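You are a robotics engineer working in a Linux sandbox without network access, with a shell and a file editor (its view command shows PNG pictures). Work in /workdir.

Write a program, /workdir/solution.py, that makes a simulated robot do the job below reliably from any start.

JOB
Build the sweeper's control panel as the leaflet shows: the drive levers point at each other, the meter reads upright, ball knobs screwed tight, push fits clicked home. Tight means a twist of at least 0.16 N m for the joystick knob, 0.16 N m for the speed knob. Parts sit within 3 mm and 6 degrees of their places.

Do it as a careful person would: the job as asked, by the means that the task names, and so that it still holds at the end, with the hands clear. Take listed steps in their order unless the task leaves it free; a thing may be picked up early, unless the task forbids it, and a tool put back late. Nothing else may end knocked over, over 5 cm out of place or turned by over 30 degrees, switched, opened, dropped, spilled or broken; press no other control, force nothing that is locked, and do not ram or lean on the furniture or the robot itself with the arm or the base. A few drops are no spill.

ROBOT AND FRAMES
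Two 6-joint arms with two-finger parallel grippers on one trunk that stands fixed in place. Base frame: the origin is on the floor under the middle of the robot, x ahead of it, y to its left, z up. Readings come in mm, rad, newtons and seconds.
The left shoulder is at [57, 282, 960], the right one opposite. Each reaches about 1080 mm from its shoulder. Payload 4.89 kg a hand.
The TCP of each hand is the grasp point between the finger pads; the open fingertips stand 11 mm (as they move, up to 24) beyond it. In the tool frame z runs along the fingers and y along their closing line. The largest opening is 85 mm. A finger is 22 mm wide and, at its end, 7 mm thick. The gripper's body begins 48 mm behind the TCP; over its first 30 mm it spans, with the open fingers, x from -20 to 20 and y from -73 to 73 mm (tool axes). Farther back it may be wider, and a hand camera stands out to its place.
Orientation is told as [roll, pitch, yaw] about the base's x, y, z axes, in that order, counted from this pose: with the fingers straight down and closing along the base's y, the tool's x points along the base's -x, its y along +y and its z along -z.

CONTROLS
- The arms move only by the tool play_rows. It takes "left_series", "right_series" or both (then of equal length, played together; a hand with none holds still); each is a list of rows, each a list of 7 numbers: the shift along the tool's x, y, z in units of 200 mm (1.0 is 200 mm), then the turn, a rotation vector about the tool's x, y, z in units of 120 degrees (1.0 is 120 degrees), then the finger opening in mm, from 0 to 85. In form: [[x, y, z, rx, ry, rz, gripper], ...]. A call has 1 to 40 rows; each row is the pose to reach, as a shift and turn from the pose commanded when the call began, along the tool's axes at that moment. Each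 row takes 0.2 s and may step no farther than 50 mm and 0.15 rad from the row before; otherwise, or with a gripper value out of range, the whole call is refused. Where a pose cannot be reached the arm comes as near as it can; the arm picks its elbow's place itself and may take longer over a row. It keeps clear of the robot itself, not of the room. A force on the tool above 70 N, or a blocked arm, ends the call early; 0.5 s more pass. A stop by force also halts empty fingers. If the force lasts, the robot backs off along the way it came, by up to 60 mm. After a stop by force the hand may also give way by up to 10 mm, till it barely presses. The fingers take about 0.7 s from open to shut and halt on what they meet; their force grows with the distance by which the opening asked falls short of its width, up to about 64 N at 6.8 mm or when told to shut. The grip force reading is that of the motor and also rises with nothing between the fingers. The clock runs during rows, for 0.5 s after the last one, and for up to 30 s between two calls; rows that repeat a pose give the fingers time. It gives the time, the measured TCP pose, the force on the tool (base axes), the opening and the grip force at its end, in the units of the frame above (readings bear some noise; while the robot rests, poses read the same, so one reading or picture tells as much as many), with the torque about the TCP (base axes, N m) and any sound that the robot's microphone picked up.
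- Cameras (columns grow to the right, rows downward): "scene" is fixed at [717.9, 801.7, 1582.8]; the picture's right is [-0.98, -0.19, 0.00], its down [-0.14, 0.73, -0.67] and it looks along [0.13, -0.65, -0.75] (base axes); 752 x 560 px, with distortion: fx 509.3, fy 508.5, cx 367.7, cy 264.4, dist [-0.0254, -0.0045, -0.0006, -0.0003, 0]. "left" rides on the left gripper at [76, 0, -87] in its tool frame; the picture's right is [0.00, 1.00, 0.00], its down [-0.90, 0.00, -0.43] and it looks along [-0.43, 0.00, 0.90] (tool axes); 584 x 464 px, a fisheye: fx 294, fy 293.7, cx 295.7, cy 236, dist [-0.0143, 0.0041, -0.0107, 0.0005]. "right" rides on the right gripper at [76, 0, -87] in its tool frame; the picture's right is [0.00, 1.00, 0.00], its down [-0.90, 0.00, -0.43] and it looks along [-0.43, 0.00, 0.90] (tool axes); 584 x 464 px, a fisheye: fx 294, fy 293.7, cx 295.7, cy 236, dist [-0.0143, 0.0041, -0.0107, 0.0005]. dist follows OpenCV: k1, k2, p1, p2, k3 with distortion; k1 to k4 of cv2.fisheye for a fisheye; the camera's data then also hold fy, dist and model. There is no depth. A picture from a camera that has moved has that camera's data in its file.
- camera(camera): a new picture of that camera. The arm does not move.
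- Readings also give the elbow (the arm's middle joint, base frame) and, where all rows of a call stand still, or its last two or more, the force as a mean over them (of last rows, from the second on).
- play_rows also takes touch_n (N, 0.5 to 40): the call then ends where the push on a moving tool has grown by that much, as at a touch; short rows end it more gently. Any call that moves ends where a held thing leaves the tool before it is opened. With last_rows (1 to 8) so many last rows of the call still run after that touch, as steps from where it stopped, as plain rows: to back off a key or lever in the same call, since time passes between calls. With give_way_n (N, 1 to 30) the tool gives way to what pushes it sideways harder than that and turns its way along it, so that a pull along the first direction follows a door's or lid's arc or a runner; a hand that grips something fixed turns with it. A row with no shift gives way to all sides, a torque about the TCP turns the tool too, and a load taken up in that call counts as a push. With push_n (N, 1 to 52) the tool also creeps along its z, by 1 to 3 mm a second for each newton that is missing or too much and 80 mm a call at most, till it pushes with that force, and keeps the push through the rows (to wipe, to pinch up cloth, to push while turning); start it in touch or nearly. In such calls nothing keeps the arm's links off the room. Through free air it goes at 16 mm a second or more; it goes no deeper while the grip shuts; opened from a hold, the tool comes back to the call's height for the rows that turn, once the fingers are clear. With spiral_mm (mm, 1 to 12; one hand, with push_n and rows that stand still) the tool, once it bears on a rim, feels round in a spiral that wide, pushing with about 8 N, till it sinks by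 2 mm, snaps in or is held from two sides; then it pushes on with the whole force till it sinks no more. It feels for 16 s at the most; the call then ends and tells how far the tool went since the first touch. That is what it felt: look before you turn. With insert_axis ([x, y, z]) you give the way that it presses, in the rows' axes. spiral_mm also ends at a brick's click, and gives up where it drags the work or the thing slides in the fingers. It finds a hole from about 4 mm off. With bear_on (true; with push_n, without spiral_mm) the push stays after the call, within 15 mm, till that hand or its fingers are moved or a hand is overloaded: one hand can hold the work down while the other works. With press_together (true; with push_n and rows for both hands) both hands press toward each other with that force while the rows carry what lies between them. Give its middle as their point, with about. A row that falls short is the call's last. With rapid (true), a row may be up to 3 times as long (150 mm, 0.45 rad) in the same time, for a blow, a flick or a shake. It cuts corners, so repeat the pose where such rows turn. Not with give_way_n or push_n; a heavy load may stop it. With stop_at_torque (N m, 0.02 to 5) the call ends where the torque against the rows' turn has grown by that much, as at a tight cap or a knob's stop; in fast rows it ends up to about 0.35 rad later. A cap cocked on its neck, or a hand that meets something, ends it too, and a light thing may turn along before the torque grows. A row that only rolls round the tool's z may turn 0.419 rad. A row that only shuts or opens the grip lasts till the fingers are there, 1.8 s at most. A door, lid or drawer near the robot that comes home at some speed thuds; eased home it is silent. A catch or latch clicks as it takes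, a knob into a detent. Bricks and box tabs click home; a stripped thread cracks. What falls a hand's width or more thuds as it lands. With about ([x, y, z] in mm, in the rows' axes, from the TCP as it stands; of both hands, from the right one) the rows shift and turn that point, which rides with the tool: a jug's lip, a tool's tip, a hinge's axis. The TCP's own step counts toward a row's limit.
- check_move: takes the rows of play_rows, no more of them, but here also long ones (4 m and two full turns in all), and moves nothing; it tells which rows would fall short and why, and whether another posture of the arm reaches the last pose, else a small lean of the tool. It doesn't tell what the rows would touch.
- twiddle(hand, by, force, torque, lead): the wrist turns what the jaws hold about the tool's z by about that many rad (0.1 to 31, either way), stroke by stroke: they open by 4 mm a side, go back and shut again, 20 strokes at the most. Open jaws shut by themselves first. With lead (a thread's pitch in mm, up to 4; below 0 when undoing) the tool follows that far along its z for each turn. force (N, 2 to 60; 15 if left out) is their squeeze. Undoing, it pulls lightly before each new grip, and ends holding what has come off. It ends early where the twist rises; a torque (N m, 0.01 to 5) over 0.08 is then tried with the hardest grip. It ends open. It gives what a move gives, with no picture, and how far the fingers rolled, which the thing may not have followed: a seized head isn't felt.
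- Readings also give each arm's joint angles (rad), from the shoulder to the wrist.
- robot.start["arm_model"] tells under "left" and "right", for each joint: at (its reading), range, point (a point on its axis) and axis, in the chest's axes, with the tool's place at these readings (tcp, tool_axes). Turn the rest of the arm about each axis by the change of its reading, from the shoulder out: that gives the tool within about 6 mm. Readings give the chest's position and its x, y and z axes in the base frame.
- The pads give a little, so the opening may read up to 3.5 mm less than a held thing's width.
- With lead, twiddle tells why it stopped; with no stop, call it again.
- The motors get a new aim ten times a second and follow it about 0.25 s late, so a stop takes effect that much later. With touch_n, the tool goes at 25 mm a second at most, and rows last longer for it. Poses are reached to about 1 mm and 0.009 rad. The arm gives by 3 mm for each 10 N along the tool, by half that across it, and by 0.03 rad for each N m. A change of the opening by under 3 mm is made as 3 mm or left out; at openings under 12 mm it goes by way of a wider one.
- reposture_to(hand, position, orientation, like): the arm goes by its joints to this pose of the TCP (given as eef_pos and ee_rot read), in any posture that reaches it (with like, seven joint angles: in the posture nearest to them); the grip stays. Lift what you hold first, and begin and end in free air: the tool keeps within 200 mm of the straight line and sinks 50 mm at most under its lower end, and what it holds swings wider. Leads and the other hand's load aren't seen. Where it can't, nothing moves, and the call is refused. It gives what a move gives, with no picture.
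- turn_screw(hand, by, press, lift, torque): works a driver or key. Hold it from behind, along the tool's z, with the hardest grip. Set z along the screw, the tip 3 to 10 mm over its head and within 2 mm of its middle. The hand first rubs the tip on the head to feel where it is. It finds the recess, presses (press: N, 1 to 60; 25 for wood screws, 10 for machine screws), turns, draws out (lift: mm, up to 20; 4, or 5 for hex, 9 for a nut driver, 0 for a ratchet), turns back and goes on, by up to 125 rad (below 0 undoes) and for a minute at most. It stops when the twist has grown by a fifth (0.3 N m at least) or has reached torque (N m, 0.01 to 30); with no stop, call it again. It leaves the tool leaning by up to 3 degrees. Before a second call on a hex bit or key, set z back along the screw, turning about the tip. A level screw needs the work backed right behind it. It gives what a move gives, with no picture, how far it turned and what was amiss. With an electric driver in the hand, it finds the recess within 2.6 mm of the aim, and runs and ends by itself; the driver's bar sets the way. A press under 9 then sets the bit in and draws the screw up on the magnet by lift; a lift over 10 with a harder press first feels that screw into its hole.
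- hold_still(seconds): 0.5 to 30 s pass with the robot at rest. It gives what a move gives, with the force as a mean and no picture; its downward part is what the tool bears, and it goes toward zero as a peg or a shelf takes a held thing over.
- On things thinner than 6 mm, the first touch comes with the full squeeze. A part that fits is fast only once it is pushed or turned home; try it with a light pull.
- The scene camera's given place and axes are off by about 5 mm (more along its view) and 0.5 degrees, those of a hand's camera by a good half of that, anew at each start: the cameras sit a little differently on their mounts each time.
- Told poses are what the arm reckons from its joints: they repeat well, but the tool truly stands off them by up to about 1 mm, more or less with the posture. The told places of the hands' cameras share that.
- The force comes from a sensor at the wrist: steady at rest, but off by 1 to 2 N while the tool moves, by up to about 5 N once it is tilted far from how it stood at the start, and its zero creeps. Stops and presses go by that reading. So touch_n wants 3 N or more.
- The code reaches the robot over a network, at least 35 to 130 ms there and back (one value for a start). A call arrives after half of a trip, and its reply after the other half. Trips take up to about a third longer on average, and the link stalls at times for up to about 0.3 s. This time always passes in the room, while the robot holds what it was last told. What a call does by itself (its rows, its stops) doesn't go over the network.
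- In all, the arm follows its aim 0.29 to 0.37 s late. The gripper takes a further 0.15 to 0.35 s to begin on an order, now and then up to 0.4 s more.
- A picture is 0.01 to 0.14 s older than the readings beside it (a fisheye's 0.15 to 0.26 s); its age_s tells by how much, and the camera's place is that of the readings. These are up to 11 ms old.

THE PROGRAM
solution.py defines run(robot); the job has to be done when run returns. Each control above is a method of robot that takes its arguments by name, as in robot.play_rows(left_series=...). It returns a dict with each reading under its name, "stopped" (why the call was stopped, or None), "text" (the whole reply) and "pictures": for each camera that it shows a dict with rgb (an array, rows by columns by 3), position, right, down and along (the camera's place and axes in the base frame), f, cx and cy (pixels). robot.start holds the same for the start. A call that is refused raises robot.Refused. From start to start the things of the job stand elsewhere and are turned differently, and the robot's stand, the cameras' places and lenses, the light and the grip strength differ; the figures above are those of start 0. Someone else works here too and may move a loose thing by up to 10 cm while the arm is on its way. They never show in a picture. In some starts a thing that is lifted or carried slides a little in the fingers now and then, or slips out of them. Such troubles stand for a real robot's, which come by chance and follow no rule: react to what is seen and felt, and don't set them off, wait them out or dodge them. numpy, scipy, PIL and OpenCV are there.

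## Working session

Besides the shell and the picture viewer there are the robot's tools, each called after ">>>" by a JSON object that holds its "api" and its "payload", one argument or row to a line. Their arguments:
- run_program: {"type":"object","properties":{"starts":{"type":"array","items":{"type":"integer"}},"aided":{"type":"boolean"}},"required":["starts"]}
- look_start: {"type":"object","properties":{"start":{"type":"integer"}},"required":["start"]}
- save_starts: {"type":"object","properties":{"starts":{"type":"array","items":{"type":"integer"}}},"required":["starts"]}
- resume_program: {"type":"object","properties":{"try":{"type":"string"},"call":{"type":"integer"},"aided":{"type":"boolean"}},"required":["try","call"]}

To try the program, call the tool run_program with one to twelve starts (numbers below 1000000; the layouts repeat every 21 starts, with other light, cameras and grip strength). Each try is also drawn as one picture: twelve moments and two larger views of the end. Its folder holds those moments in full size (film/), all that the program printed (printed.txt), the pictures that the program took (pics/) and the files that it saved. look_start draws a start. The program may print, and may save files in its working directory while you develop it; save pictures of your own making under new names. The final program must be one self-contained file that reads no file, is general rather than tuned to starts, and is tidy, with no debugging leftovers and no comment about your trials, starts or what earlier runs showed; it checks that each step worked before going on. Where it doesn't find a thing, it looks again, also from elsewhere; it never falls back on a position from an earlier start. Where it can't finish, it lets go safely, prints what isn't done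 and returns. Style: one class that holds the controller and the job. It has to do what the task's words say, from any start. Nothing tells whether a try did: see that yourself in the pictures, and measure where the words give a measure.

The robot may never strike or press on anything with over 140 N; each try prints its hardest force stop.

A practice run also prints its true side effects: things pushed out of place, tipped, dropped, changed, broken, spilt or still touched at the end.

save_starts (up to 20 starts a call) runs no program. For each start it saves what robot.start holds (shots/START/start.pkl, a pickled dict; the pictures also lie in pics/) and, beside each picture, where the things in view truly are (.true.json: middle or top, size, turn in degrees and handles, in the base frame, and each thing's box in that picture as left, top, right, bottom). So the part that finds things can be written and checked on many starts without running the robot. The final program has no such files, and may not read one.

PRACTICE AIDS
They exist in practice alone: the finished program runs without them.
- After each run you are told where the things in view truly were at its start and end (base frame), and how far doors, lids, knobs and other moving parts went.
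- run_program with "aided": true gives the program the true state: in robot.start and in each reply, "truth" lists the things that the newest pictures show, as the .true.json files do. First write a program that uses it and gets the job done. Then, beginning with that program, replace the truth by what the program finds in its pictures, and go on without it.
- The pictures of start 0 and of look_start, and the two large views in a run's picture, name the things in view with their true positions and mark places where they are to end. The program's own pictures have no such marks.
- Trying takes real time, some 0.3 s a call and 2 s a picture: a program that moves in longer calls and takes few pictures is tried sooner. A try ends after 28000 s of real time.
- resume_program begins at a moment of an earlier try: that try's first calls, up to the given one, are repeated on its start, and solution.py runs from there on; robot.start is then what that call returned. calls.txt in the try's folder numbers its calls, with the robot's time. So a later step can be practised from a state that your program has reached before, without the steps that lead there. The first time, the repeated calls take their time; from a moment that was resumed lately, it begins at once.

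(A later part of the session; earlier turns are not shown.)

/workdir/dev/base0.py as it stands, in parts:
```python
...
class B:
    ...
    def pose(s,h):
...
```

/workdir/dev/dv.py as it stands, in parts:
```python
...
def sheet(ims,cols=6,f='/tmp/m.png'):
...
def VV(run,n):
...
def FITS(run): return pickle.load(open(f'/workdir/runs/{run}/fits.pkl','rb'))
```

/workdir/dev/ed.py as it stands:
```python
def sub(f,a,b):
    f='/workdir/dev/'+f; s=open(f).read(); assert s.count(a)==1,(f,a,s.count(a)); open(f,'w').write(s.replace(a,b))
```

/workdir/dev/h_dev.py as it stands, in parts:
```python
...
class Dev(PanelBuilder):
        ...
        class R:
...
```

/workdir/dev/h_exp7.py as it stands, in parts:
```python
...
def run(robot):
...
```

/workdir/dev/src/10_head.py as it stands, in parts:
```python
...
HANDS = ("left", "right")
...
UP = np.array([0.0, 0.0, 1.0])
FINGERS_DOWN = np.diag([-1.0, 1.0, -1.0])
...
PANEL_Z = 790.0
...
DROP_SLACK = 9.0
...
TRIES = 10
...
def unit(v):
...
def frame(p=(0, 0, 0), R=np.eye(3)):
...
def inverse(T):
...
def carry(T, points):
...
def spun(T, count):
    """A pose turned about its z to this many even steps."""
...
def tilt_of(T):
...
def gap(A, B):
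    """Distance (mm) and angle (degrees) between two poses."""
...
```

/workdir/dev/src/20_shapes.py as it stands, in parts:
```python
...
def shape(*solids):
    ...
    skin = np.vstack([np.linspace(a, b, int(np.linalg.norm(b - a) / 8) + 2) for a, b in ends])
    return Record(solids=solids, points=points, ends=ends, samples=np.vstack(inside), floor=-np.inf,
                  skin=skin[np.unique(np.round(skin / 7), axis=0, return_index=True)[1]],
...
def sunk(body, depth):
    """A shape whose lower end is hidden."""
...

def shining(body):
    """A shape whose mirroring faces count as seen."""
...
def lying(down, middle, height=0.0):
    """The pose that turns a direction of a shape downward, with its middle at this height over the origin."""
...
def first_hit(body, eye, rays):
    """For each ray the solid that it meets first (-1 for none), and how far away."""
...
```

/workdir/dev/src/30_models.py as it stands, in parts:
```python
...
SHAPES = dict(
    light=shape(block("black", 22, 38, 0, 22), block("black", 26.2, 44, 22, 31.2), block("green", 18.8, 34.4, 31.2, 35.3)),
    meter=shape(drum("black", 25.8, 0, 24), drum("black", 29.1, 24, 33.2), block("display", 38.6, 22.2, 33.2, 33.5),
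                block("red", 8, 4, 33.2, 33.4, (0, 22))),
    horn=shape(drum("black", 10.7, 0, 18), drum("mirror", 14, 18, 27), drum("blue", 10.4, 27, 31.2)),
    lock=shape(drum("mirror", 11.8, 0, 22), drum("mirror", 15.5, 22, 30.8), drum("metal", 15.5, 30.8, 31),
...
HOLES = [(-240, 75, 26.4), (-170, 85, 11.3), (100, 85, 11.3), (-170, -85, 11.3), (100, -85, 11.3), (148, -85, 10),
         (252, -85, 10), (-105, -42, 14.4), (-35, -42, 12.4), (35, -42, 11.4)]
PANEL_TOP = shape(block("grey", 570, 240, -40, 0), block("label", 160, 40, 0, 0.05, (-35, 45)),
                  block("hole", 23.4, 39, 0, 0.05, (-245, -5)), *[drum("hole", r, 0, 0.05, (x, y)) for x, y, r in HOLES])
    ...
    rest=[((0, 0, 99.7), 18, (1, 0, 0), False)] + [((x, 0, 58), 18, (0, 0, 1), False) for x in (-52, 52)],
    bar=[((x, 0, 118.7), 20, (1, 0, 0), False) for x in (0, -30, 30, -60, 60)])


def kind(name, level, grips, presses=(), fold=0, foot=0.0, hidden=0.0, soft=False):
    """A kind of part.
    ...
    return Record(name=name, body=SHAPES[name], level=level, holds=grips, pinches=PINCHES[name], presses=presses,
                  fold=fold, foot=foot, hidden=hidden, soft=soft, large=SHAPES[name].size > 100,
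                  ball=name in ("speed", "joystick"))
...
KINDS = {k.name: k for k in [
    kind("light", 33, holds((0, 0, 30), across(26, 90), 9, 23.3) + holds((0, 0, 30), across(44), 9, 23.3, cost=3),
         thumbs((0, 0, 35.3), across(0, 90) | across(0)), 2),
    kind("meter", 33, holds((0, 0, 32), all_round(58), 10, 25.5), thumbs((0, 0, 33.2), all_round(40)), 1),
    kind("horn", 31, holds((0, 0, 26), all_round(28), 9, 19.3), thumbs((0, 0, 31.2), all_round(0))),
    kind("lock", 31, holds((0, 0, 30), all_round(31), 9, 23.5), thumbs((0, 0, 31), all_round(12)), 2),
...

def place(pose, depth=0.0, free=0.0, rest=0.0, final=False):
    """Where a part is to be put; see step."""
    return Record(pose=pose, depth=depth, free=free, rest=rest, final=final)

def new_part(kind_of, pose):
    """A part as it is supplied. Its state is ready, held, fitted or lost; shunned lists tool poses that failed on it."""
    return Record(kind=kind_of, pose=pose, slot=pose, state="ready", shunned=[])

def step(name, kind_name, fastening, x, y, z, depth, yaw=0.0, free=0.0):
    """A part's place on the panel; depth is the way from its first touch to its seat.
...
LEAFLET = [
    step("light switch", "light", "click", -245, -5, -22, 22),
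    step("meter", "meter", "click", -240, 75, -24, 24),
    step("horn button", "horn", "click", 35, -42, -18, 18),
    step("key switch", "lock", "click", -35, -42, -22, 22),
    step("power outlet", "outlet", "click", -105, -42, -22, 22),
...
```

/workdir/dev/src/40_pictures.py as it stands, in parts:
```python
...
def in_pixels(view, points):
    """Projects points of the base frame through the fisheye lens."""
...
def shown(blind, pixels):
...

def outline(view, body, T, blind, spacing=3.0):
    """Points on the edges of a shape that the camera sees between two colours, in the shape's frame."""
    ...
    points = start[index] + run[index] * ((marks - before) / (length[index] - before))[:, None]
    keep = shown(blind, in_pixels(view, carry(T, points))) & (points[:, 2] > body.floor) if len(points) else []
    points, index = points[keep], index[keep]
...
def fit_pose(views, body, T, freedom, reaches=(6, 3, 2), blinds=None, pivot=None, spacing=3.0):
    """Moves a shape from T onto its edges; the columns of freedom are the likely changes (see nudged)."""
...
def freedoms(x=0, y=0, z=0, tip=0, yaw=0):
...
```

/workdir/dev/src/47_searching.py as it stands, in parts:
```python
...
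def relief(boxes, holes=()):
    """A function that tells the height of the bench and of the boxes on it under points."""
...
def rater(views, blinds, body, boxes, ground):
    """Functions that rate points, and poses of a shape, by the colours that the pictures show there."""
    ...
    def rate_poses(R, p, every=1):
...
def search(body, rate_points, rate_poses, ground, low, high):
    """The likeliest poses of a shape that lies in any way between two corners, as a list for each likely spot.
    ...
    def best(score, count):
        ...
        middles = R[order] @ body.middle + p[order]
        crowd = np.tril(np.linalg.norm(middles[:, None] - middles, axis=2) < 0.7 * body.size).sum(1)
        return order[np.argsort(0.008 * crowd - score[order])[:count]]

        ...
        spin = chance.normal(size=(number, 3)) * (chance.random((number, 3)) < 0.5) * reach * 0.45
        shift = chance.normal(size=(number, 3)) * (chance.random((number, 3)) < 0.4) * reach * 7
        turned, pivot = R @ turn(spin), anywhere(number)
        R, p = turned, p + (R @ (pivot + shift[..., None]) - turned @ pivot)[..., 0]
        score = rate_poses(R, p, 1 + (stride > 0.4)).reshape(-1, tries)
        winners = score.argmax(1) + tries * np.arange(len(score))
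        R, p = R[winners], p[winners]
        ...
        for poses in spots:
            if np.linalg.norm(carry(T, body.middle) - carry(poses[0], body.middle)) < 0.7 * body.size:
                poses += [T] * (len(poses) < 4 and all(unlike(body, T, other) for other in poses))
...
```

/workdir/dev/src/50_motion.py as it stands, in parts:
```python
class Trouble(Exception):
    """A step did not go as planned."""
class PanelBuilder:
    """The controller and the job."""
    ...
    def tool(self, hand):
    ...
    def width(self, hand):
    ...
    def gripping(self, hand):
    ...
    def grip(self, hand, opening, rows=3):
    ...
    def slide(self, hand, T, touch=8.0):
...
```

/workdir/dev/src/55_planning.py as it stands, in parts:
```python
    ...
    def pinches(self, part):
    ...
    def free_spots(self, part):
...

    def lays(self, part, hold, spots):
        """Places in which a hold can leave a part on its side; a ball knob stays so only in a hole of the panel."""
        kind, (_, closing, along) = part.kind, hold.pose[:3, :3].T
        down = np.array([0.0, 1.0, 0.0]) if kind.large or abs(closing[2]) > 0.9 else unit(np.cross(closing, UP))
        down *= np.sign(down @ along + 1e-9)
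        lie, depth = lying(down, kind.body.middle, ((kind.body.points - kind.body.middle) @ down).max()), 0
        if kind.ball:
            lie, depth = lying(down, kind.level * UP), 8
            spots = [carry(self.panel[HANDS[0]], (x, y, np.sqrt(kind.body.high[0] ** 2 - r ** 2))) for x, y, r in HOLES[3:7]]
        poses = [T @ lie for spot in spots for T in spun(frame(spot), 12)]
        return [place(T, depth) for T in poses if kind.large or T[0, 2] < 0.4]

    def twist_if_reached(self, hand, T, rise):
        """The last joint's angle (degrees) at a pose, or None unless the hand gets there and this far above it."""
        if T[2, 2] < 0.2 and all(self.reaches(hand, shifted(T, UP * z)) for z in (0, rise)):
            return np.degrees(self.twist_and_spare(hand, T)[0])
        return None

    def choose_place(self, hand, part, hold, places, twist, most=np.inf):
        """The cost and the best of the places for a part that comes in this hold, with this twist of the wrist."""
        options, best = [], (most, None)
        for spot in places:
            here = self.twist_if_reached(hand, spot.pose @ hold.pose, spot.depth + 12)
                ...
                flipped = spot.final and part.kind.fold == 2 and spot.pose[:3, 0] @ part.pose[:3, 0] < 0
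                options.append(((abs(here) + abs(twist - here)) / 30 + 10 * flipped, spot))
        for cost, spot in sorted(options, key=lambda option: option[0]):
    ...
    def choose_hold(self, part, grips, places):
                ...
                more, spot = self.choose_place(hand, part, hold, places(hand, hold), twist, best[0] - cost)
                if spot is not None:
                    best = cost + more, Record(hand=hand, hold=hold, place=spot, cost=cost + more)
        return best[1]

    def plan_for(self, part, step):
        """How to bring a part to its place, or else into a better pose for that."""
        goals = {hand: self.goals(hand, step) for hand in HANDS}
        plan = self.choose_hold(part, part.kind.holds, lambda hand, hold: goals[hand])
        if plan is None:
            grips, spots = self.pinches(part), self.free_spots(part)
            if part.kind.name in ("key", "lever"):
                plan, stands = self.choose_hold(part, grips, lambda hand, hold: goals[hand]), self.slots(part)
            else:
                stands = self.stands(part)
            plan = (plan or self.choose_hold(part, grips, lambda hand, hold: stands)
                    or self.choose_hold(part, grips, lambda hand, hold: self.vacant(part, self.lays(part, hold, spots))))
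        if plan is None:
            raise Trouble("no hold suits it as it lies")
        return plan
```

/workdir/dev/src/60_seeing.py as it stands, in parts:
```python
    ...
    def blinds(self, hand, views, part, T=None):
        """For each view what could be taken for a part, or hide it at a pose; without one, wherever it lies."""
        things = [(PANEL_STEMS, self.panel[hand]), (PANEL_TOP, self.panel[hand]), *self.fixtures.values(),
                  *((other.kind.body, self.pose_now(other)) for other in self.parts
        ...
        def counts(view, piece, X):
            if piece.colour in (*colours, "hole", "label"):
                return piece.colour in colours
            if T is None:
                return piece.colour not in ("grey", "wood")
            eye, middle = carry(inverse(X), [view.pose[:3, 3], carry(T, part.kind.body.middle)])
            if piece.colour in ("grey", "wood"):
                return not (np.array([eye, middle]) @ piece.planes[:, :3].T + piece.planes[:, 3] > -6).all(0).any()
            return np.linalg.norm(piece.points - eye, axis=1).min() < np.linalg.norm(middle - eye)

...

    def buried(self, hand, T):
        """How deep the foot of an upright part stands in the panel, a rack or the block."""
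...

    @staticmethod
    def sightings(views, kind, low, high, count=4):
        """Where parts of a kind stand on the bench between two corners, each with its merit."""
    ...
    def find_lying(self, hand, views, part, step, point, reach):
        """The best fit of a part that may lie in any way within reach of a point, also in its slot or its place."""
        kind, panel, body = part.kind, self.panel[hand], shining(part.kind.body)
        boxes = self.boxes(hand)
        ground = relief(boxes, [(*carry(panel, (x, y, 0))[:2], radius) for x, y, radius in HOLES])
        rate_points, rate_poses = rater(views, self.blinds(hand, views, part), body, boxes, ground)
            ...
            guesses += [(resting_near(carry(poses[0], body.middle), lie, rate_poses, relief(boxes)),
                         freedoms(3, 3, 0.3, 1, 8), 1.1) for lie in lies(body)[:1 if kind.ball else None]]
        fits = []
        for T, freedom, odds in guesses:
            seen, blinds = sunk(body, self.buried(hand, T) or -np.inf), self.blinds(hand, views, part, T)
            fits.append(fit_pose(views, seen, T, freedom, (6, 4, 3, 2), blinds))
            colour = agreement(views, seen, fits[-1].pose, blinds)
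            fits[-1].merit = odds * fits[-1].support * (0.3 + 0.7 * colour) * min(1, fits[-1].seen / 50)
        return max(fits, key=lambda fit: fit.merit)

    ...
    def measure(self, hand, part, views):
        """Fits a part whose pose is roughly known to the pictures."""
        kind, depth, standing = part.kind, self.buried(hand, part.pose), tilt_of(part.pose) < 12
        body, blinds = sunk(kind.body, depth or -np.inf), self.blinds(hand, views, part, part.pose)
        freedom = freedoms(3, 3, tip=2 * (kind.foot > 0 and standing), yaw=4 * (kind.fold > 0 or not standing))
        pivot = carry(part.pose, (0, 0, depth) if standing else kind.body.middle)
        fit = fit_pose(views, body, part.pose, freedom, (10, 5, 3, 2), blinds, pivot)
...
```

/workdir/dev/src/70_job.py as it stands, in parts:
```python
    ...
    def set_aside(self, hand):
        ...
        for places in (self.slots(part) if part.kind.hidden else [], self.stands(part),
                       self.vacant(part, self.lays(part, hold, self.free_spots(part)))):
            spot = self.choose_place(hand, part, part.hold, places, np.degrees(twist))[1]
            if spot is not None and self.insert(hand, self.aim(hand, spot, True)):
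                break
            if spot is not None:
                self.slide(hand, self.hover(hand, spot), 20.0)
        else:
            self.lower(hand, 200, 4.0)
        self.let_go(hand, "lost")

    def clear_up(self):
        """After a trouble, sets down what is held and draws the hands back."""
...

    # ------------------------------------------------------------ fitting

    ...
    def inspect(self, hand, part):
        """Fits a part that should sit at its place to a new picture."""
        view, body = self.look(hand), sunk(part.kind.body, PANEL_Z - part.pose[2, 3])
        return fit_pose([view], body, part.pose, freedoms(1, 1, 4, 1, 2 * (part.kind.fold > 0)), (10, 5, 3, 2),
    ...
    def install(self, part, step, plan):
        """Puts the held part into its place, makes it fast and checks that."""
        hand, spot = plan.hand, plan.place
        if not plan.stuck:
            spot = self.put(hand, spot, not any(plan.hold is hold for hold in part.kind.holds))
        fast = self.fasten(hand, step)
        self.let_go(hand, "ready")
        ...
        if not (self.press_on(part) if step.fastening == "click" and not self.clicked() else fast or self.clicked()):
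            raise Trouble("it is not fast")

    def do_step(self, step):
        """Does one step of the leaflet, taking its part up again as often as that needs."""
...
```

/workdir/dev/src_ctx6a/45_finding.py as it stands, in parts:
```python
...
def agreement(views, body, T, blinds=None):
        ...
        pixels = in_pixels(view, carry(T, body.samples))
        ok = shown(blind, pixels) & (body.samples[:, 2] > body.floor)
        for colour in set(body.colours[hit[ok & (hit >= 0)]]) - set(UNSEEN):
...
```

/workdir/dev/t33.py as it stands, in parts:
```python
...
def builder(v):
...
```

View /tmp/m.png

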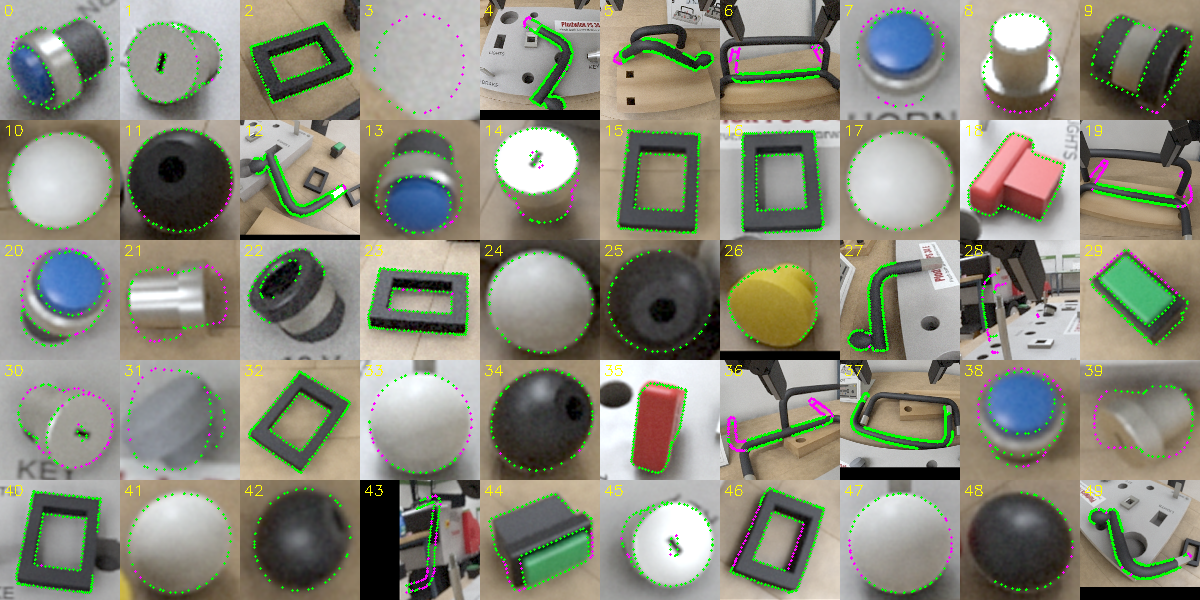

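```bash
cd /workdir/dev; python - <<'E'
from ed import sub
sub('src/47_searching.py','''        crowd = np.tril(np.linalg.norm(middles[:, None] - middles, axis=2) < 0.7 * body.size).sum(1)
        return order[np.argsort(0.008 * crowd - score[order])[:count]]''','''        near = np.tril(np.linalg.norm(middles[:, None] - middles, axis=2) < min(0.7 * body.size, 50))
        crowd = 0.004 * near.sum(1) + 0.01 * (near & (R[order, :, 2] @ R[order, :, 2].T > 0.85)).sum(1)
        return order[np.argsort(crowd - score[order])[:count]]''')
sub('src/47_searching.py','''        shift = chance.normal''','''        spin[1::6] = np.eye(3)[chance.integers(3, size=number // 6)] * chance.uniform(-np.pi, np.pi, (number // 6, 1))
        shift = chance.normal''')
sub('src/47_searching.py','''        score = rate_poses(R, p, 1 + (stride > 0.4)).reshape(-1, tries)
''','''        middles = (R @ body.middle + p)[:, :2]
        outside = np.abs(middles - middles.clip(low, high)).sum(1)
        score = (rate_poses(R, p, 1 + (stride > 0.4)) - outside / 100).reshape(-1, tries)
''')
sub('src/47_searching.py','''carry(poses[0], body.middle)) < 0.7 * body.size:''','''carry(poses[0], body.middle)) < min(0.7 * body.size, 50):''')
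E
export OMP_NUM_THREADS=1 OPENBLAS_NUM_THREADS=1; python t33.py 4 5 6 12 19 27 28 36 37 43 49 21 39 1 14 8 31 44
```

```text
4 lever e4 z802 t92 m0.69 9s | 5 lever e3 z813 t43 m0.61 7s | 6 bar e5 z789 t93 m0.57 5s | 12 lever e3 z783 t89 m0.71 10s | 19 bar e2 z787 t90 m0.80 5s | 27 lever e3 z782 t90 m0.77 8s | 28 bar e321 z843 t3 m0.36 6s | 36 bar e2 z778 t79 m0.75 5s | 37 bar e3 z774 t104 m0.75 5s | 43 bar e2 z786 t90 m0.71 5s | 49 lever e2 z791 t69 m0.70 6s | 21 lock e5 z766 t121 m0.36 5s | 39 lock e8 z771 t140 m0.26 5s | 1 lock e2 z798 t48 m0.52 5s | 14 lock e1 z766 t0 m0.49 5s | 8 lock e1 z766 t180 m0.50 4s | 31 cover e3 z803 t59 m0.52 3s | 44 light e1 z763 t78 m0.50 5s
```

```bash
cd /workdir/dev; python - <<'E'
from ed import sub
sub('src/20_shapes.py','samples=np.vstack(inside), floor=-np.inf,','samples=np.vstack(inside), floor=-np.inf, boxes=(),')
sub('src/20_shapes.py','''def shining(body):''','''def among(body, boxes):
    """A shape that these (shape, pose) pairs may hide."""
    return Record(**{**vars(body), "boxes": boxes})


def shining(body):''')
sub('src/40_pictures.py','''def outline(view, body, T, blind, spacing=3.0):''','''def in_sight(view, body, T, blind, points):
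    """Which points of a shape no other thing hides."""
    keep = shown(blind, in_pixels(view, carry(T, points))) & (points[:, 2] > body.floor)
    for box, X in body.boxes:
        eye = carry(inverse(X), view.pose[:3, 3])
        rays = carry(inverse(X) @ T, points) - eye
        keep &= first_hit(box, eye, unit(rays))[1] > np.linalg.norm(rays, axis=1) - 1
    return keep


def outline(view, body, T, blind, spacing=3.0):''')
sub('src/40_pictures.py','keep = shown(blind, in_pixels(view, carry(T, points))) & (points[:, 2] > body.floor) if len(points) else []','keep = in_sight(view, body, T, blind, points) if len(points) else []')
sub('src/45_finding.py','ok = shown(blind, pixels) & (body.samples[:, 2] > body.floor)','ok = in_sight(view, body, T, blind, body.samples)')
sub('src/60_seeing.py','''            if piece.colour in (*colours, "hole", "label"):
                return piece.colour in colours
            if T is None:
                return piece.colour not in ("grey", "wood")
            eye, middle = carry(inverse(X), [view.pose[:3, 3], carry(T, part.kind.body.middle)])
            if piece.colour in ("grey", "wood"):
                return not (np.array([eye, middle]) @ piece.planes[:, :3].T + piece.planes[:, 3] > -6).all(0).any()
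''','''            if piece.colour in (*colours, "hole", "label", "grey") or T is None:
                return piece.colour in colours or piece.colour not in ("hole", "label", "grey")
            eye, middle = carry(inverse(X), [view.pose[:3, 3], carry(T, part.kind.body.middle)])
''')
sub('src/60_seeing.py','(PANEL_TOP, self.panel[hand]), *self.fixtures.values(),','(PANEL_TOP, self.panel[hand]),')
f='/workdir/dev/src/60_seeing.py'; s=open(f).read(); a=s.index('    def buried('); b=s.index('    @staticmethod\n    def sightings'); open(f,'w').write(s[:a]+s[b:])
sub('src/60_seeing.py','''        kind, panel, body = part.kind, self.panel[hand], shining(part.kind.body)
        boxes = self.boxes(hand)
''','''        kind, panel, boxes = part.kind, self.panel[hand], self.boxes(hand)
        body = among(shining(kind.body), boxes)
''')
sub('src/60_seeing.py','''            seen, blinds = sunk(body, self.buried(hand, T) or -np.inf), self.blinds(hand, views, part, T)
            fits.append(fit_pose(views, seen, T, freedom, (6, 4, 3, 2), blinds))
            colour = agreement(views, seen, fits[-1].pose, blinds)
            fits[-1].merit = odds * fits[-1].support * (0.3 + 0.7 * colour) * min(1, fits[-1].seen / 50)
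''','''            blinds = self.blinds(hand, views, part, T)
            fit = fit_pose(views, body, T, freedom, (6, 4, 3, 2), blinds)
            colour = agreement(views, body, fit.pose, blinds)
            fit.merit = odds * fit.support * (0.3 + 0.7 * colour) * min(1, fit.seen / (25 + 0.8 * body.size))
            fits.append(fit)
''')
sub('src/60_seeing.py','''        kind, depth, standing = part.kind, self.buried(hand, part.pose), tilt_of(part.pose) < 12
        body, blinds = sunk(kind.body, depth or -np.inf), self.blinds(hand, views, part, part.pose)
''','''        kind, standing = part.kind, tilt_of(part.pose) < 12
        body, blinds = among(kind.body, self.boxes(hand)), self.blinds(hand, views, part, part.pose)
''')
sub('src/60_seeing.py','(0, 0, depth) if standing','(0, 0, kind.hidden) if standing')
sub('src/70_job.py','sunk(part.kind.body, PANEL_Z - part.pose[2, 3])','among(part.kind.body, self.boxes(hand))')
E
export OMP_NUM_THREADS=1 OPENBLAS_NUM_THREADS=1; python t33.py | sed 's/ [0-9]*s |/ |/g'
cat > t36.py <<'E'
# replay the nominal fits of run 017 with the present code
from t33 import *
import collections
def one(run):
    out=[]
    for what,name,n,T,T0 in FITS(run):
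        v=VV(run,n); b=builder(v); h=v.hand
        b.parts=[q for q in b.parts if not(q.kind.name==name and gap(q.pose,T0)[0]<25)]; part=new_part(KINDS[name],T0); b.parts.append(part)
        b.state[h+'_eef_pos']=v.tool[:3,3]; b.state[h+'_ee_rot']=Rotation.from_matrix(v.tool[:3,:3]@FINGERS_DOWN).as_euler('xyz'); b.look=lambda h:v
        if what=='measure': f=b.measure(h,part,[v])
        elif what=='after': f=b.inspect(h,part)
        else:
            part.state='held'; part.hand=h; part.in_hand=inverse(v.tool)@T0; b.held[h]=part
            pts=[q.point for q in part.kind.holds]; part.hold=Record(point=min(pts,key=lambda p:np.linalg.norm(carry(part.in_hand,p)[:2]))); f=b.measure_in_hand(h,[v])
        out.append((name,what,f.support,f.seen,*gap(f.pose,T),run[-2:],n))
    return out
if __name__=='__main__':
    cv2.setNumThreads(1)
    with mp.Pool(2) as P: R=sum(P.map(one,[f'017_start{i}' for i in range(50,58)],1),[])
    for k in KINDS:
        s=k.ljust(8)
        for w in('measure','inhand','after'):
            a=[r for r in R if r[:2]==(k,w)]; q=np.sort([r[2] for r in a]); worst=max(a,key=lambda r:r[4]+r[5]/2)
            s+=f' |{w[0]} {q[0]:.2f},{q[1]:.2f},{np.median(q):.2f} n{min(r[3] for r in a)}'+(f' d{worst[4]:.1f}/{worst[5]:.1f}@{worst[6]}:{worst[7]}' if worst[4]+worst[5]/2>0.9 else '')
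        print(s)
E
python t36.py
```

```text
0 horn e3 z803 t79 m0.54 | 1 lock e2 z799 t48 m0.52 | 2 seal e2 z755 t0 m0.95 | 3 speed e-1 z810 t0 m0.30 h0.01 | 4 lever e4 z803 t92 m0.73 | 5 lever e3 z813 t43 m0.57 | 6 bar e98 z825 t135 m0.53 | 7 horn e1 z790 t0 m0.54 | 8 lock e1 z766 t180 m0.50 | 9 outlet e1 z766 t82 m0.64 | 10 speed e-1 z764 t0 m0.82 h0.10 | 11 joystick e3 z769 t152 m0.72 h0.97 | 12 lever e3 z783 t89 m0.71 | 13 horn e1 z764 t72 m0.69 | 14 lock e1 z766 t0 m0.49 | 15 seal e1 z755 t0 m0.87 | 16 seal e2 z796 t180 m0.96 | 17 speed e-1 z762 t0 m0.77 h0.00 | 18 brake e-1 z799 t89 m0.81 | 19 bar e2 z787 t90 m0.79 | 20 horn e2 z806 t0 m0.62 | 21 lock e5 z766 t121 m0.36 | 22 outlet e1 z798 t40 m0.70 | 23 seal e1 z756 t0 m0.90 | 24 speed e-1 z764 t0 m0.79 h0.09 | 25 joystick e-1 z766 t147 m0.47 h0.91 | 26 broom e-1 z764 t68 m0.81 | 27 lever e3 z781 t89 m0.72 | 28 bar e113 z836 t95 m0.26 | 29 light e2 z768 t1 m0.59 | 30 lock e1 z800 t53 m0.51 | 31 cover e3 z803 t59 m0.52 | 32 seal e2 z755 t180 m0.89 | 33 speed e-1 z803 t0 m0.68 h0.10 | 34 joystick e-1 z766 t150 m0.83 h0.75 | 35 brake e-1 z809 t61 m0.74 | 36 bar e2 z778 t79 m0.75 | 37 bar e3 z774 t103 m0.81 | 38 horn e1 z766 t0 m0.45 | 39 lock e12 z775 t114 m0.27 | 40 seal e1 z796 t0 m0.91 | 41 speed e-1 z762 t0 m0.84 h0.00 | 42 joystick e-1 z766 t156 m0.99 h0.22 | 43 bar e2 z786 t90 m0.70 | 44 light e1 z763 t78 m0.50 | 45 lock e1 z799 t45 m0.56 | 46 seal e-1 z755 t180 m0.83 | 47 speed e-1 z803 t0 m0.69 h0.02 | 48 joystick e-1 z765 t0 m0.81 h0.14 | 49 lever e2 z791 t69 m0.70 6s
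light    |m 0.73,0.78,0.81 n145 |i 0.71,0.78,0.83 n48 d0.6/0.6@52:17 |a 0.69,0.69,0.74 n87 d0.9/0.5@55:18
meter    |m 0.77,0.77,0.79 n213 |i 0.74,0.78,0.79 n139 |a 0.86,0.86,0.88 n89 d0.7/1.3@57:21
horn     |m 0.60,0.66,0.72 n58 d2.7/0.0@52:26 |i 0.65,0.68,0.72 n44 d11.3/2.4@52:23 |a 0.91,0.97,0.98 n18
lock     |m 0.61,0.62,0.70 n72 |i 0.45,0.45,0.52 n57 |a 0.43,0.48,0.52 n73
outlet   |m 0.66,0.68,0.73 n128 |i 0.69,0.70,0.72 n69 |a 0.85,0.86,0.92 n68
key      |m 0.85,0.86,0.88 n45 |i 0.50,0.53,0.80 n7 |a 0.94,0.94,0.96 n12
cover    |m 0.83,0.84,0.85 n62 |i 0.52,0.55,0.65 n42 |a 0.22,0.54,0.72 n19
boot     |m 0.65,0.68,0.76 n128 |i 0.24,0.24,0.28 n83 |a 0.93,0.94,0.94 n79
seal     |m 0.00,0.02,0.87 n179 d2.3/0.8@52:44 |i 0.79,0.80,0.89 n146 |a 0.84,0.92,0.98 n144
speed    |m 0.95,0.97,0.98 n56 |i 0.46,0.50,0.60 n39 |a 0.89,0.91,0.92 n56
joystick |m 0.72,0.83,0.90 n63 |i 0.80,0.84,0.89 n50 |a 0.95,0.96,0.97 n48
brake    |m 0.62,0.63,0.66 n73 |i 0.64,0.67,0.79 n37 |a 0.59,0.60,0.68 n71
broom    |m 0.88,0.88,0.92 n73 |i 0.83,0.87,0.89 n47 |a 0.92,0.93,0.94 n63
lever    |m 0.44,0.85,0.91 n107 |i 0.28,0.74,0.88 n26 d3.7/0.3@55:64 |a 0.06,0.83,0.91 n77
rest     |m 0.81,0.82,0.85 n173 |i 0.83,0.84,0.86 n123 d1.0/0.5@57:65 |a 0.88,0.88,0.89 n157
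bar      |m 0.83,0.86,0.91 n210 |i 0.76,0.79,0.85 n116 d1.5/0.7@56:74 |a 0.87,0.88,0.92 n143 d1.7/1.0@55:77
```

```bash
cd /workdir/dev; cat > t37.py <<'E'
from t33 import *
ims=[]
for i in map(int,sys.argv[1:]):
    c,vs,b,part,st=setup(i); h=vs[0].hand; boxes=b.boxes(h); body=among(shining(part.kind.body),boxes); at=np.array(c.truth['centre'],float)
    ground=relief(boxes,[(*carry(b.panel[h],(x,y,0))[:2],r) for x,y,r in HOLES]); rp,rate=rater(vs,b.blinds(h,vs,part),body,boxes,ground)
    for reach in (305,60):
      for poses in search(body,rp,rate,ground,at[:2]-reach,at[:2]+reach):
        o=[]
        for T in poses:
            bl=b.blinds(h,vs,part,T); f=fit_pose(vs,body,T,freedoms(3,3,3,8,8),(6,4,3,2),bl)
            o.append(f'e{np.linalg.norm(carry(T,body.middle)-at):.0f} r{rate(T[None,:3,:3],T[None,:3,3])[0]:.2f} s{f.support:.2f} n{f.seen} a{agreement(vs,body,f.pose,bl):.2f}')
        print(i,reach,' | '.join(o))
    for v,bl in zip(vs,b.blinds(h,vs,part)): ims.append(cv2.resize(np.ascontiguousarray((255*np.clip(v.rgb*.6,0,1)**.6*(1-.5*bl[...,None]*(1,1,0))).astype(np.uint8)),(350,278)))
sheet(ims,3)
E
python t37.py 6 28
```

```text
6 305 e10 r0.26 s0.48 n769 a0.93 | e18 r0.21 s0.53 n692 a0.75 | e48 r0.19 s0.36 n787 a0.68 | e59 r0.13 s0.23 n958 a0.65
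6 305 e60 r0.19 s0.26 n855 a0.67
6 305 e70 r0.17 s0.38 n638 a0.73 | e108 r0.06 s0.23 n722 a0.55
6 60 e18 r0.22 s0.43 n802 a0.76 | e22 r0.22 s0.39 n793 a0.71 | e38 r0.21 s0.42 n762 a0.73 | e42 r0.20 s0.37 n752 a0.70
6 60 e45 r0.20 s0.37 n745 a0.68 | e48 r0.20 s0.39 n676 a0.66 | e52 r0.19 s0.49 n637 a0.67 | e65 r0.19 s0.49 n661 a0.65
6 60 e64 r0.18 s0.31 n822 a0.69 | e88 r0.15 s0.27 n825 a0.71 | e88 r0.14 s0.25 n805 a0.70 | e100 r0.07 s0.14 n774 a0.71
28 305 e12 r0.24 s0.47 n888 a0.88 | e18 r0.24 s0.38 n885 a0.66
28 305 e60 r0.15 s0.31 n881 a0.65
28 305 e119 r0.12 s0.30 n619 a0.70 | e117 r0.10 s0.27 n678 a0.62 | e99 r0.09 s0.19 n891 a0.48 | e114 r0.09 s0.20 n723 a0.59
28 60 e9 r0.27 s0.74 n890 a0.97 | e12 r0.26 s0.51 n890 a0.92 | e20 r0.19 s0.40 n892 a0.64 | e50 r0.19 s0.38 n773 a0.54
28 60 e96 r0.11 s0.28 n699 a0.58 | e99 r0.10 s0.22 n759 a0.65 | e102 r0.10 s0.25 n605 a0.66 | e91 r0.09 s0.24 n918 a0.62
28 60 e70 r0.11 s0.23 n903 a0.63 | e86 r0.10 s0.23 n878 a0.75 | e70 r0.10 s0.23 n875 a0.68 | e100 r0.09 s0.21 n888 a0.68
```

View /tmp/m.png

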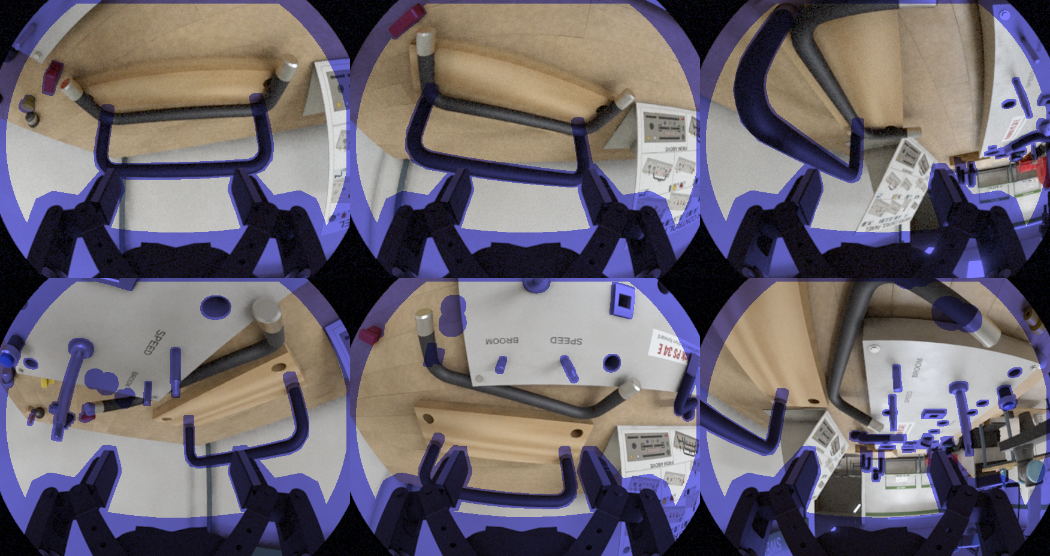

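```bash
cd /workdir/dev; python - <<'E'
from ed import sub
sub('src/60_seeing.py','fit = fit_pose(views, body, T, freedom, (6, 4, 3, 2), blinds)\n            colour','fit = fit_pose(views, body, T, freedom, reaches, blinds, spacing=3 + 3 * kind.large)\n            colour')
sub('src/60_seeing.py','''        fits = []
        for T, freedom, odds''','''        fits, reaches = [], (16, 12, 8) * kind.large + (6, 4, 3, 2)
        for T, freedom, odds''')
sub('src/60_seeing.py','fit.seen / (25 + 0.8 * body.size)','fit.seen / (35 + 0.45 * body.size)')
sub('src/30_models.py','''for x in (0, -30, 30, -60, 60)])''','''for x in (0, -30, 30, -60, 60)]
    + [((x, 0, 62), 20, (0, 0, 1), False) for x in (-135, 135)])''')
E
export OMP_NUM_THREADS=1 OPENBLAS_NUM_THREADS=1; python t33.py 4 5 6 12 19 27 28 36 37 43 49 | sed 's/ [0-9]*s |/ |/g'
cat > t38.py <<'E'
from t33 import *
def chain_of(b,part,st):
    o=''
    for k in range(4):
        t=time.time()
        try: p=b.plan_for(part,st)
        except Trouble as e: return o+f' NONE {time.time()-t:.0f}s'
        A,B=part.pose@p.hold.pose,p.place.pose@p.hold.pose; std=any(p.hold is h for h in part.kind.holds)
        kind='goal' if p.place.final else 'lay' if tilt_of(p.place.pose)>5 else 'slot' if p.place.depth else 'stand'
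        o+=f' {kind}{"" if std else "*"}({p.hand[0]} {180-tilt_of(A):.0f}>{180-tilt_of(B):.0f} c{p.cost:.0f})'+(f'{time.time()-t:.0f}s' if time.time()-t>10 else '')
        if p.place.final: return o
        part.pose=p.place.pose
    return o+' LOOP'
def plan(i):
    c,vs,b,part,st=setup(i)
    if i not in DONE: return f'{i} -'
    b.parts=[q for q in b.parts if q is part or not any(q.pose is DONE.get(j) for j in range(len(C)))]
    part.pose=DONE[i]; part.state='ready'
    if c.name=='seal' and tilt_of(part.pose)>120: part.pose=part.pose@frame(UP*10.5,FINGERS_DOWN)
    return f'{i} {c.name} t{tilt_of(part.pose):.0f}'+chain_of(b,part,st)
if __name__=='__main__':
    ids=list(map(int,sys.argv[1:])) or range(len(C)); cv2.setNumThreads(1)
    with mp.Pool(2) as P: print(' | '.join(P.map(plan,ids,1)))
E
time python t38.py
```

```text
0 horn t79 stand*(r 30>49 c19) goal(r 0>0 c1) | 1 lock t48 goal(l 48>0 c6) | 2 seal t0 goal(l 0>0 c8) | 3 speed t0 goal(r 0>0 c0) | 4 lever t92 slot*(l 0>90 c10) goal(l 2>0 c8) | 5 lever t43 goal(l 43>0 c26) | 6 bar t135 NONE 2s | 7 horn t0 goal(r 0>0 c3) | 8 lock t180 lay*(r 40>50 c8) stand*(r 30>60 c10) goal(r 0>0 c2) | 9 outlet t82 stand*(r 11>72 c19) goal(r 0>0 c1) | 10 speed t0 goal(r 0>0 c4) | 11 joystick t152 lay*(r 20>61 c7) lay*(r 0>0 c4) lay*(r 0>0 c4) lay*(r 0>0 c4) LOOP | 12 lever t89 slot*(l 3>84 c6) goal(l 5>5 c13) | 13 horn t72 goal(r 52>20 c22) | 14 lock t0 goal(r 0>0 c4) | 15 seal t0 goal(l 0>0 c7) | 16 seal t0 goal(l 0>0 c7) | 17 speed t0 goal(r 0>0 c1) | 18 brake t89 lay*(l 0>1 c7) stand*(l 20>70 c19) goal(l 0>0 c6) | 19 bar t90 lay*(r 10>10 c44) stand*(r 0>90 c11) goal(r 0>0 c8) | 20 horn t0 goal(r 0>0 c0) | 21 lock t121 lay*(r 3>31 c8) stand*(r 20>70 c13) goal(r 0>0 c4) | 22 outlet t40 goal(l 40>0 c3) | 23 seal t0 goal(l 0>0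 c6) | 24 speed t0 goal(r 6>6 c12) | 25 joystick t147 lay*(r 20>72 c16) lay*(r 0>6 c4) stand*(r 60>30 c29) goal(r 0>0 c1) | 26 broom t68 stand*(r 10>58 c9) goal(r 0>0 c1) | 27 lever t89 lay*(l 10>21 c17) goal*(r 25>65 c18) | 28 bar t95 goal(l 84>20 c56) | 29 light t1 goal(l 1>0 c3) | 30 lock t53 goal(l 53>0 c8) | 31 cover t59 goal(l 59>0 c32) | 32 seal t0 goal(l 0>0 c9) | 33 speed t0 goal(r 0>0 c4) | 34 joystick t150 lay*(r 10>52 c5) lay*(r 0>0 c4) lay*(r 0>0 c4) lay*(r 0>0 c4) LOOP | 35 brake t61 goal(l 61>0 c6) | 36 bar t79 lay*(r 22>10 c60) stand*(r 20>70 c34) goal(r 10>10 c11) | 37 bar t103 stand*(r 36>74 c29) goal(r 0>0 c8) | 38 horn t0 goal(r 0>0 c0) | 39 lock t114 lay*(r 61>36 c50) stand*(r 20>70 c9) goal(r 0>0 c5) | 40 seal t0 goal(l 8>8 c14) | 41 speed t0 goal(r 6>6 c13) | 42 joystick t156 lay*(r 20>61 c7) stand*(r 30>60 c21) goal(r 0>0 c1) | 43 bar t90 NONE 1s | 44 light t78 stand*(l 30>48 c13) goal(l 0>0 c5) | 45 lock t45 goal(l 45>0 c4) | 46 seal t0 goal(l 0>0 c8) | 47 speed t0 goal(r 0>0 c4) | 48 joystick t0 goal(r 0>0 c21) | 49 lever t69 goal*(l 3>72 c10)multiprocessing.pool.RemoteTraceback: 
"""
Traceback (most recent call last):
  File "/workdir/dev/t33.py", line 19, in do
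    f=b.find_lying(h,vs,part,st,at,160+body.size/2); m=carry(f.pose,body.middle); x=''
  File "<string>", line 1576, in find_lying
TypeError: can't multiply sequence by non-int of type 'numpy.bool'
"""

The above exception was the direct cause of the following exception:

Traceback (most recent call last):
  File "/workdir/dev/t33.py", line 27, in <module>
    with mp.Pool(2) as P: R=P.map(do,ids,1)
                            ~~~~~^^^^^^^^^^
TypeError: can't multiply sequence by non-int of type 'numpy.bool'

real	0m56.629s
user	1m50.411s
sys	0m0.576s
```

```bash
cd /workdir/dev; python - <<'E'
from ed import sub
sub('src/30_models.py','large=SHAPES[name].size > 100,','large=name in ("lever", "rest", "bar"),')
sub('src/30_models.py','''    + [((x, 0, 62), 20, (0, 0, 1), False) for x in (-135, 135)])''','''    + [((x, 0, z), 20, (0, 0, 1), False) for x in (-135, 135) for z in (70, 42)])''')
sub('src/30_models.py','''def place(pose, depth=0.0, free=0.0, rest=0.0, final=False):
    """Where a part is to be put; see step."""
    return Record(pose=pose, depth=depth, free=free, rest=rest, final=final)''','''def place(pose, depth=0.0, free=0.0, rest=0.0, final=False, cost=0.0):
    """Where a part is to be put, for good or for the time being; see step."""
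    return Record(pose=pose, depth=depth, free=free, rest=rest, final=final, cost=cost)''')
sub('src/30_models.py','state="ready", shunned=[])','state="ready", shunned=[], setbacks=0)')
f='/workdir/dev/src/55_planning.py'; s=open(f).read(); a=s.index('    def lays('); b=s.index('    def twist_if_reached')
open(f,'w').write(s[:a]+'''    def lays(self, part, hold, spots):
        """Places in which a hold can leave a part on its side, best with its top toward the robot."""
        body, (_, closing, along) = part.kind.body, hold.pose[:3, :3].T
        down = np.array([0.0, 1.0, 0.0]) if part.kind.large or abs(closing[2]) > 0.9 else unit(np.cross(closing, UP))
        down *= np.sign(down @ along + 1e-9)
        lie = lying(down, body.middle, ((body.points - body.middle) @ down).max())
        poses = [T @ lie for spot in spots for T in spun(frame(spot), 12)]
        return self.vacant(part, [place(T, cost=12 * (1 + T[0, 2]) * (not part.kind.large)) for T in poses])

    def nests(self, part, hold):
        """Places in which a hold can leave a ball knob more upright than it is: it stays so in a hole of the panel."""
        kind, (_, closing, along), found = part.kind, hold.pose[:3, :3].T, []
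        side = unit(np.cross(closing, UP))
        for angle in np.radians([30, 60, 90, 120]):
            down = np.cos(angle) * np.cross(closing, side) + np.sin(angle) * side * np.sign(side @ along)
            lie = lying(down, kind.level * UP)
            for x, y, radius in HOLES[3:7] if tilt_of(lie) < tilt_of(part.pose) - 25 else ():
                nest = carry(self.panel[HANDS[0]], (x, y, np.sqrt(kind.body.high[0] ** 2 - radius ** 2)))
                found += [place(T @ lie, 8, cost=tilt_of(lie) / 2 + 8 * (T @ lie)[0, 2]) for T in spun(frame(nest), 8)]
        return found

'''+s[b:])
sub('src/55_planning.py','options.append(((abs(here) + abs(twist - here)) / 30 + 10 * flipped, spot))','options.append((spot.cost + (abs(here) + abs(twist - here)) / 30 + 10 * flipped, spot))')
f='/workdir/dev/src/55_planning.py'; s=open(f).read(); a=s.index('    def plan_for(')
open(f,'w').write(s[:a]+'''    def plan_for(self, part, step):
        """How to bring a part to its place, or else into a better pose for that."""
        kind, goals = part.kind, {hand: self.goals(hand, step) for hand in HANDS}
        if kind.large or tilt_of(part.pose) < 12:
            plan = self.choose_hold(part, kind.holds, lambda hand, hold: goals[hand])
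            if plan is not None:
                return plan
        topples, spots = kind.name in ("key", "lever"), self.free_spots(part)
        grips, stands = self.pinches(part), self.slots(part) if topples else self.stands(part)
        ways = [lambda hand, hold: goals[hand]] * topples + [
            lambda hand, hold: stands,
            lambda hand, hold: self.nests(part, hold) if kind.ball else self.lays(part, hold, spots)]
        for places in ways:
            plan = self.choose_hold(part, grips, places)
            if plan is not None:
                return plan
        raise Trouble("no hold suits it as it lies")
''')
sub('src/60_seeing.py','freedoms(3, 3, 0.3, 1, 8), 1.1)','freedoms(3, 3, 0.3, 1, 8), 1.2)')
sub('src/70_job.py','self.vacant(part, self.lays(part, hold, self.free_spots(part))))','self.lays(part, hold, self.free_spots(part)))')
f='/workdir/dev/src/70_job.py'; s=open(f).read(); a=s.index('    def clear_up('); b=s.index('    # ------------------------------------------------------------ fitting')
s=s[:a]+'''    def release(self, hand):
        """Lowers the held part till it bears on something, and lets go of it."""
        self.lower(hand, 200, 4.0)
        self.let_go(hand, "lost")

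    def back_off(self, hand):
        if self.opening[hand] < 85:
            self.grip(hand, max(self.opening[hand], self.width(hand) + DROP_SLACK * self.gripping(hand)))
            self.withdraw(hand, 35)

    def clear_up(self):
        """After a trouble, sets down what is held and draws the hands back."""
        for hand in HANDS:
            for action in self.set_aside, self.release:
                if self.held[hand] is not None:
                    self.attempt(action, hand)
            self.attempt(self.back_off, hand)

    def attempt(self, action, *arguments):
        """Runs an action; returns what kept it from its end, or None."""
        try:
            action(*arguments)
        except (Trouble, self.robot.Refused, ValueError, IndexError) as trouble:
            return trouble
        return None

'''+s[b:]
s=s.replace('''            if spot is not None and self.insert(hand, self.aim(hand, spot, True)):
                break
            if spot is not None:
                self.slide(hand, self.hover(hand, spot), 20.0)
        else:
            self.lower(hand, 200, 4.0)
        self.let_go(hand, "lost")
''','''            if spot is not None:
                if self.insert(hand, self.aim(hand, spot, True)):
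                    self.let_go(hand, "lost")
                    return
                self.slide(hand, self.hover(hand, spot), 20.0)
''')
a=s.index('    def do_step(')
s=s[:a]+'''    def advance(self, part, step):
        """Takes a part up once, and fits it or leaves it in a better pose for that."""
        if part.state == "lost":
            self.seek(part, step)
            if step.fastening == "plain" and self.sits(self.hands_for(part.pose[:3, 3])[0], part.pose, step):
                part.state = "fitted"
                return
        plan = self.pick_up(part, step)
        if plan.stuck and not self.sits(plan.hand, part.pose, step, step.depth):
            part.shunned.append(part.pose @ plan.hold.pose)
            self.let_go(plan.hand, "lost")
            raise Trouble("it is stuck")
        if plan.place.final or plan.stuck:
            self.install(part, step, plan)
        else:
            seen = self.put(plan.hand, plan.place, True)
            self.let_go(plan.hand, "ready" if tilt_of(seen.pose) < 5 else "lost")
            part.pose = seen.pose

    def do_step(self, step):
        """Does one step of the leaflet, taking a part up again as often as that needs."""
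        self.sounds, trouble = "", None
        free = [part for part in self.parts if part.kind is step.kind and part.state != "fitted"]
        if not free:
            raise Trouble("it is not to be found")
        free.sort(key=lambda part: part.slot[0, 3])
        for _ in range(TRIES):
            part = min(free, key=lambda part: part.setbacks // 3)
            trouble = self.attempt(self.advance, part, step)
            if trouble is not None:
                print(f"{step.name}: {trouble}")
                self.clear_up()
                part.state, part.setbacks = "lost", part.setbacks + 1
                if step.fastening == "click" and self.clicked():
                    part.state, part.pose = "fitted", self.panel[HANDS[0]] @ step.place
            if part.state == "fitted":
                return
        raise Trouble(trouble or "it does not come into a pose to be fitted from")

    def clicked(self):
        return "snap" in self.sounds

    def build(self):
        """Does the whole job, as far as it goes, and leaves the hands clear."""
        left = list(LEAFLET)
        trouble = self.attempt(self.survey)
        while left and trouble is None:
            trouble = self.attempt(self.do_step, left[0])
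            left = left[trouble is None:]
        for hand in HANDS:
            self.attempt(self.park, hand)
        print(f"Not done: {', '.join(step.name for step in left)} ({trouble})" if left else "The panel is built.")


def run(robot):
    PanelBuilder(robot).build()
'''
s=s.replace('''            raise Trouble("it is not fast")
''','''            raise Trouble("it is not fast")
        part.state = "fitted"
''')
s=s.replace('''        hand, spot = plan.hand, plan.place
        if not plan.stuck:
            spot = self.put(hand, spot, not any(plan.hold is hold for hold in part.kind.holds))
''','''        hand = plan.hand
        if plan.stuck:
            spot = min(self.goals(hand, step), key=lambda goal: gap(goal.pose, part.pose)[1])
        else:
            spot = self.put(hand, plan.place, tilt_of(part.pose) > 6)
''')
open(f,'w').write(s)
E
export OMP_NUM_THREADS=1 OPENBLAS_NUM_THREADS=1; python t33.py 4 5 6 12 19 27 28 36 37 43 49 21 39 1 30 45 22 35| sed 's/ [0-9]*s |/ |/g'; python t38.py 1 6 11 13 19 21 22 25 28 30 31 34 35 36 39 42 43 45
```

```text
4 lever e4 z803 t92 m0.78 | 5 lever e3 z813 t43 m0.56 | 6 bar e10 z792 t92 m0.44 | 12 lever e3 z783 t89 m0.72 | 19 bar e2 z787 t90 m0.79 | 27 lever e3 z781 t89 m0.73 | 28 bar e3 z785 t116 m0.74 | 36 bar e15 z792 t92 m0.52 | 37 bar e3 z774 t103 m0.80 | 43 bar e103 z811 t118 m0.48 | 49 lever e2 z792 t69 m0.70 | 21 lock e5 z766 t121 m0.36 | 39 lock e3 z766 t180 m0.27 | 1 lock e1 z799 t46 m0.52 | 30 lock e1 z800 t53 m0.51 | 45 lock e1 z799 t45 m0.56 | 22 outlet e1 z798 t40 m0.70 | 35 brake e-1 z808 t66 m0.74 4s
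1 lock t46 stand*(l 4>46 c8) goal(l 0>0 c0) | 6 bar t92 lay*(r 10>12 c30) stand*(r 0>90 c10) goal(r 0>0 c4) | 11 joystick t152 lay*(r 20>78 c51) stand*(r 0>62 c7) goal(r 0>0 c1) | 13 horn t72 stand*(r 20>52 c9) goal(r 0>0 c1) | 19 bar t90 lay*(r 10>10 c44) stand*(r 0>90 c11) goal(r 0>0 c8) | 21 lock t121 lay*(r 9>31 c9) stand*(r 20>70 c7) goal(r 0>0 c2) | 22 outlet t40 stand*(l 2>40 c7) goal(r 4>4 c4) | 25 joystick t147 lay*(r 20>62 c59) stand*(r 30>60 c24) goal(r 0>0 c1) | 28 bar t116 stand*(r 62>77 c44) goal(r 0>0 c8) | 30 lock t53 stand*(l 5>53 c7) goal(l 0>0 c2) | 31 cover t59 stand*(r 6>58 c11) goal(r 0>0 c0) | 34 joystick t150 lay*(r 20>71 c33) stand*(r 10>50 c7) goal(r 0>0 c1) | 35 brake t66 stand*(l 20>46 c8) goal(l 0>0 c7) | 36 bar t92 NONE 7s | 39 lock t180 lay*(r 40>50 c11) stand*(r 20>70 c6) goal(r 0>0 c6) | 42 joystick t156 lay*(r 20>77 c45) stand*(r 0>60 c9) goal(r 0>0 c1) | 43 bar t118 NONE 3s | 45 lock t45 stand*(l 5>45 c8) goal(r 0>0 c0)
```

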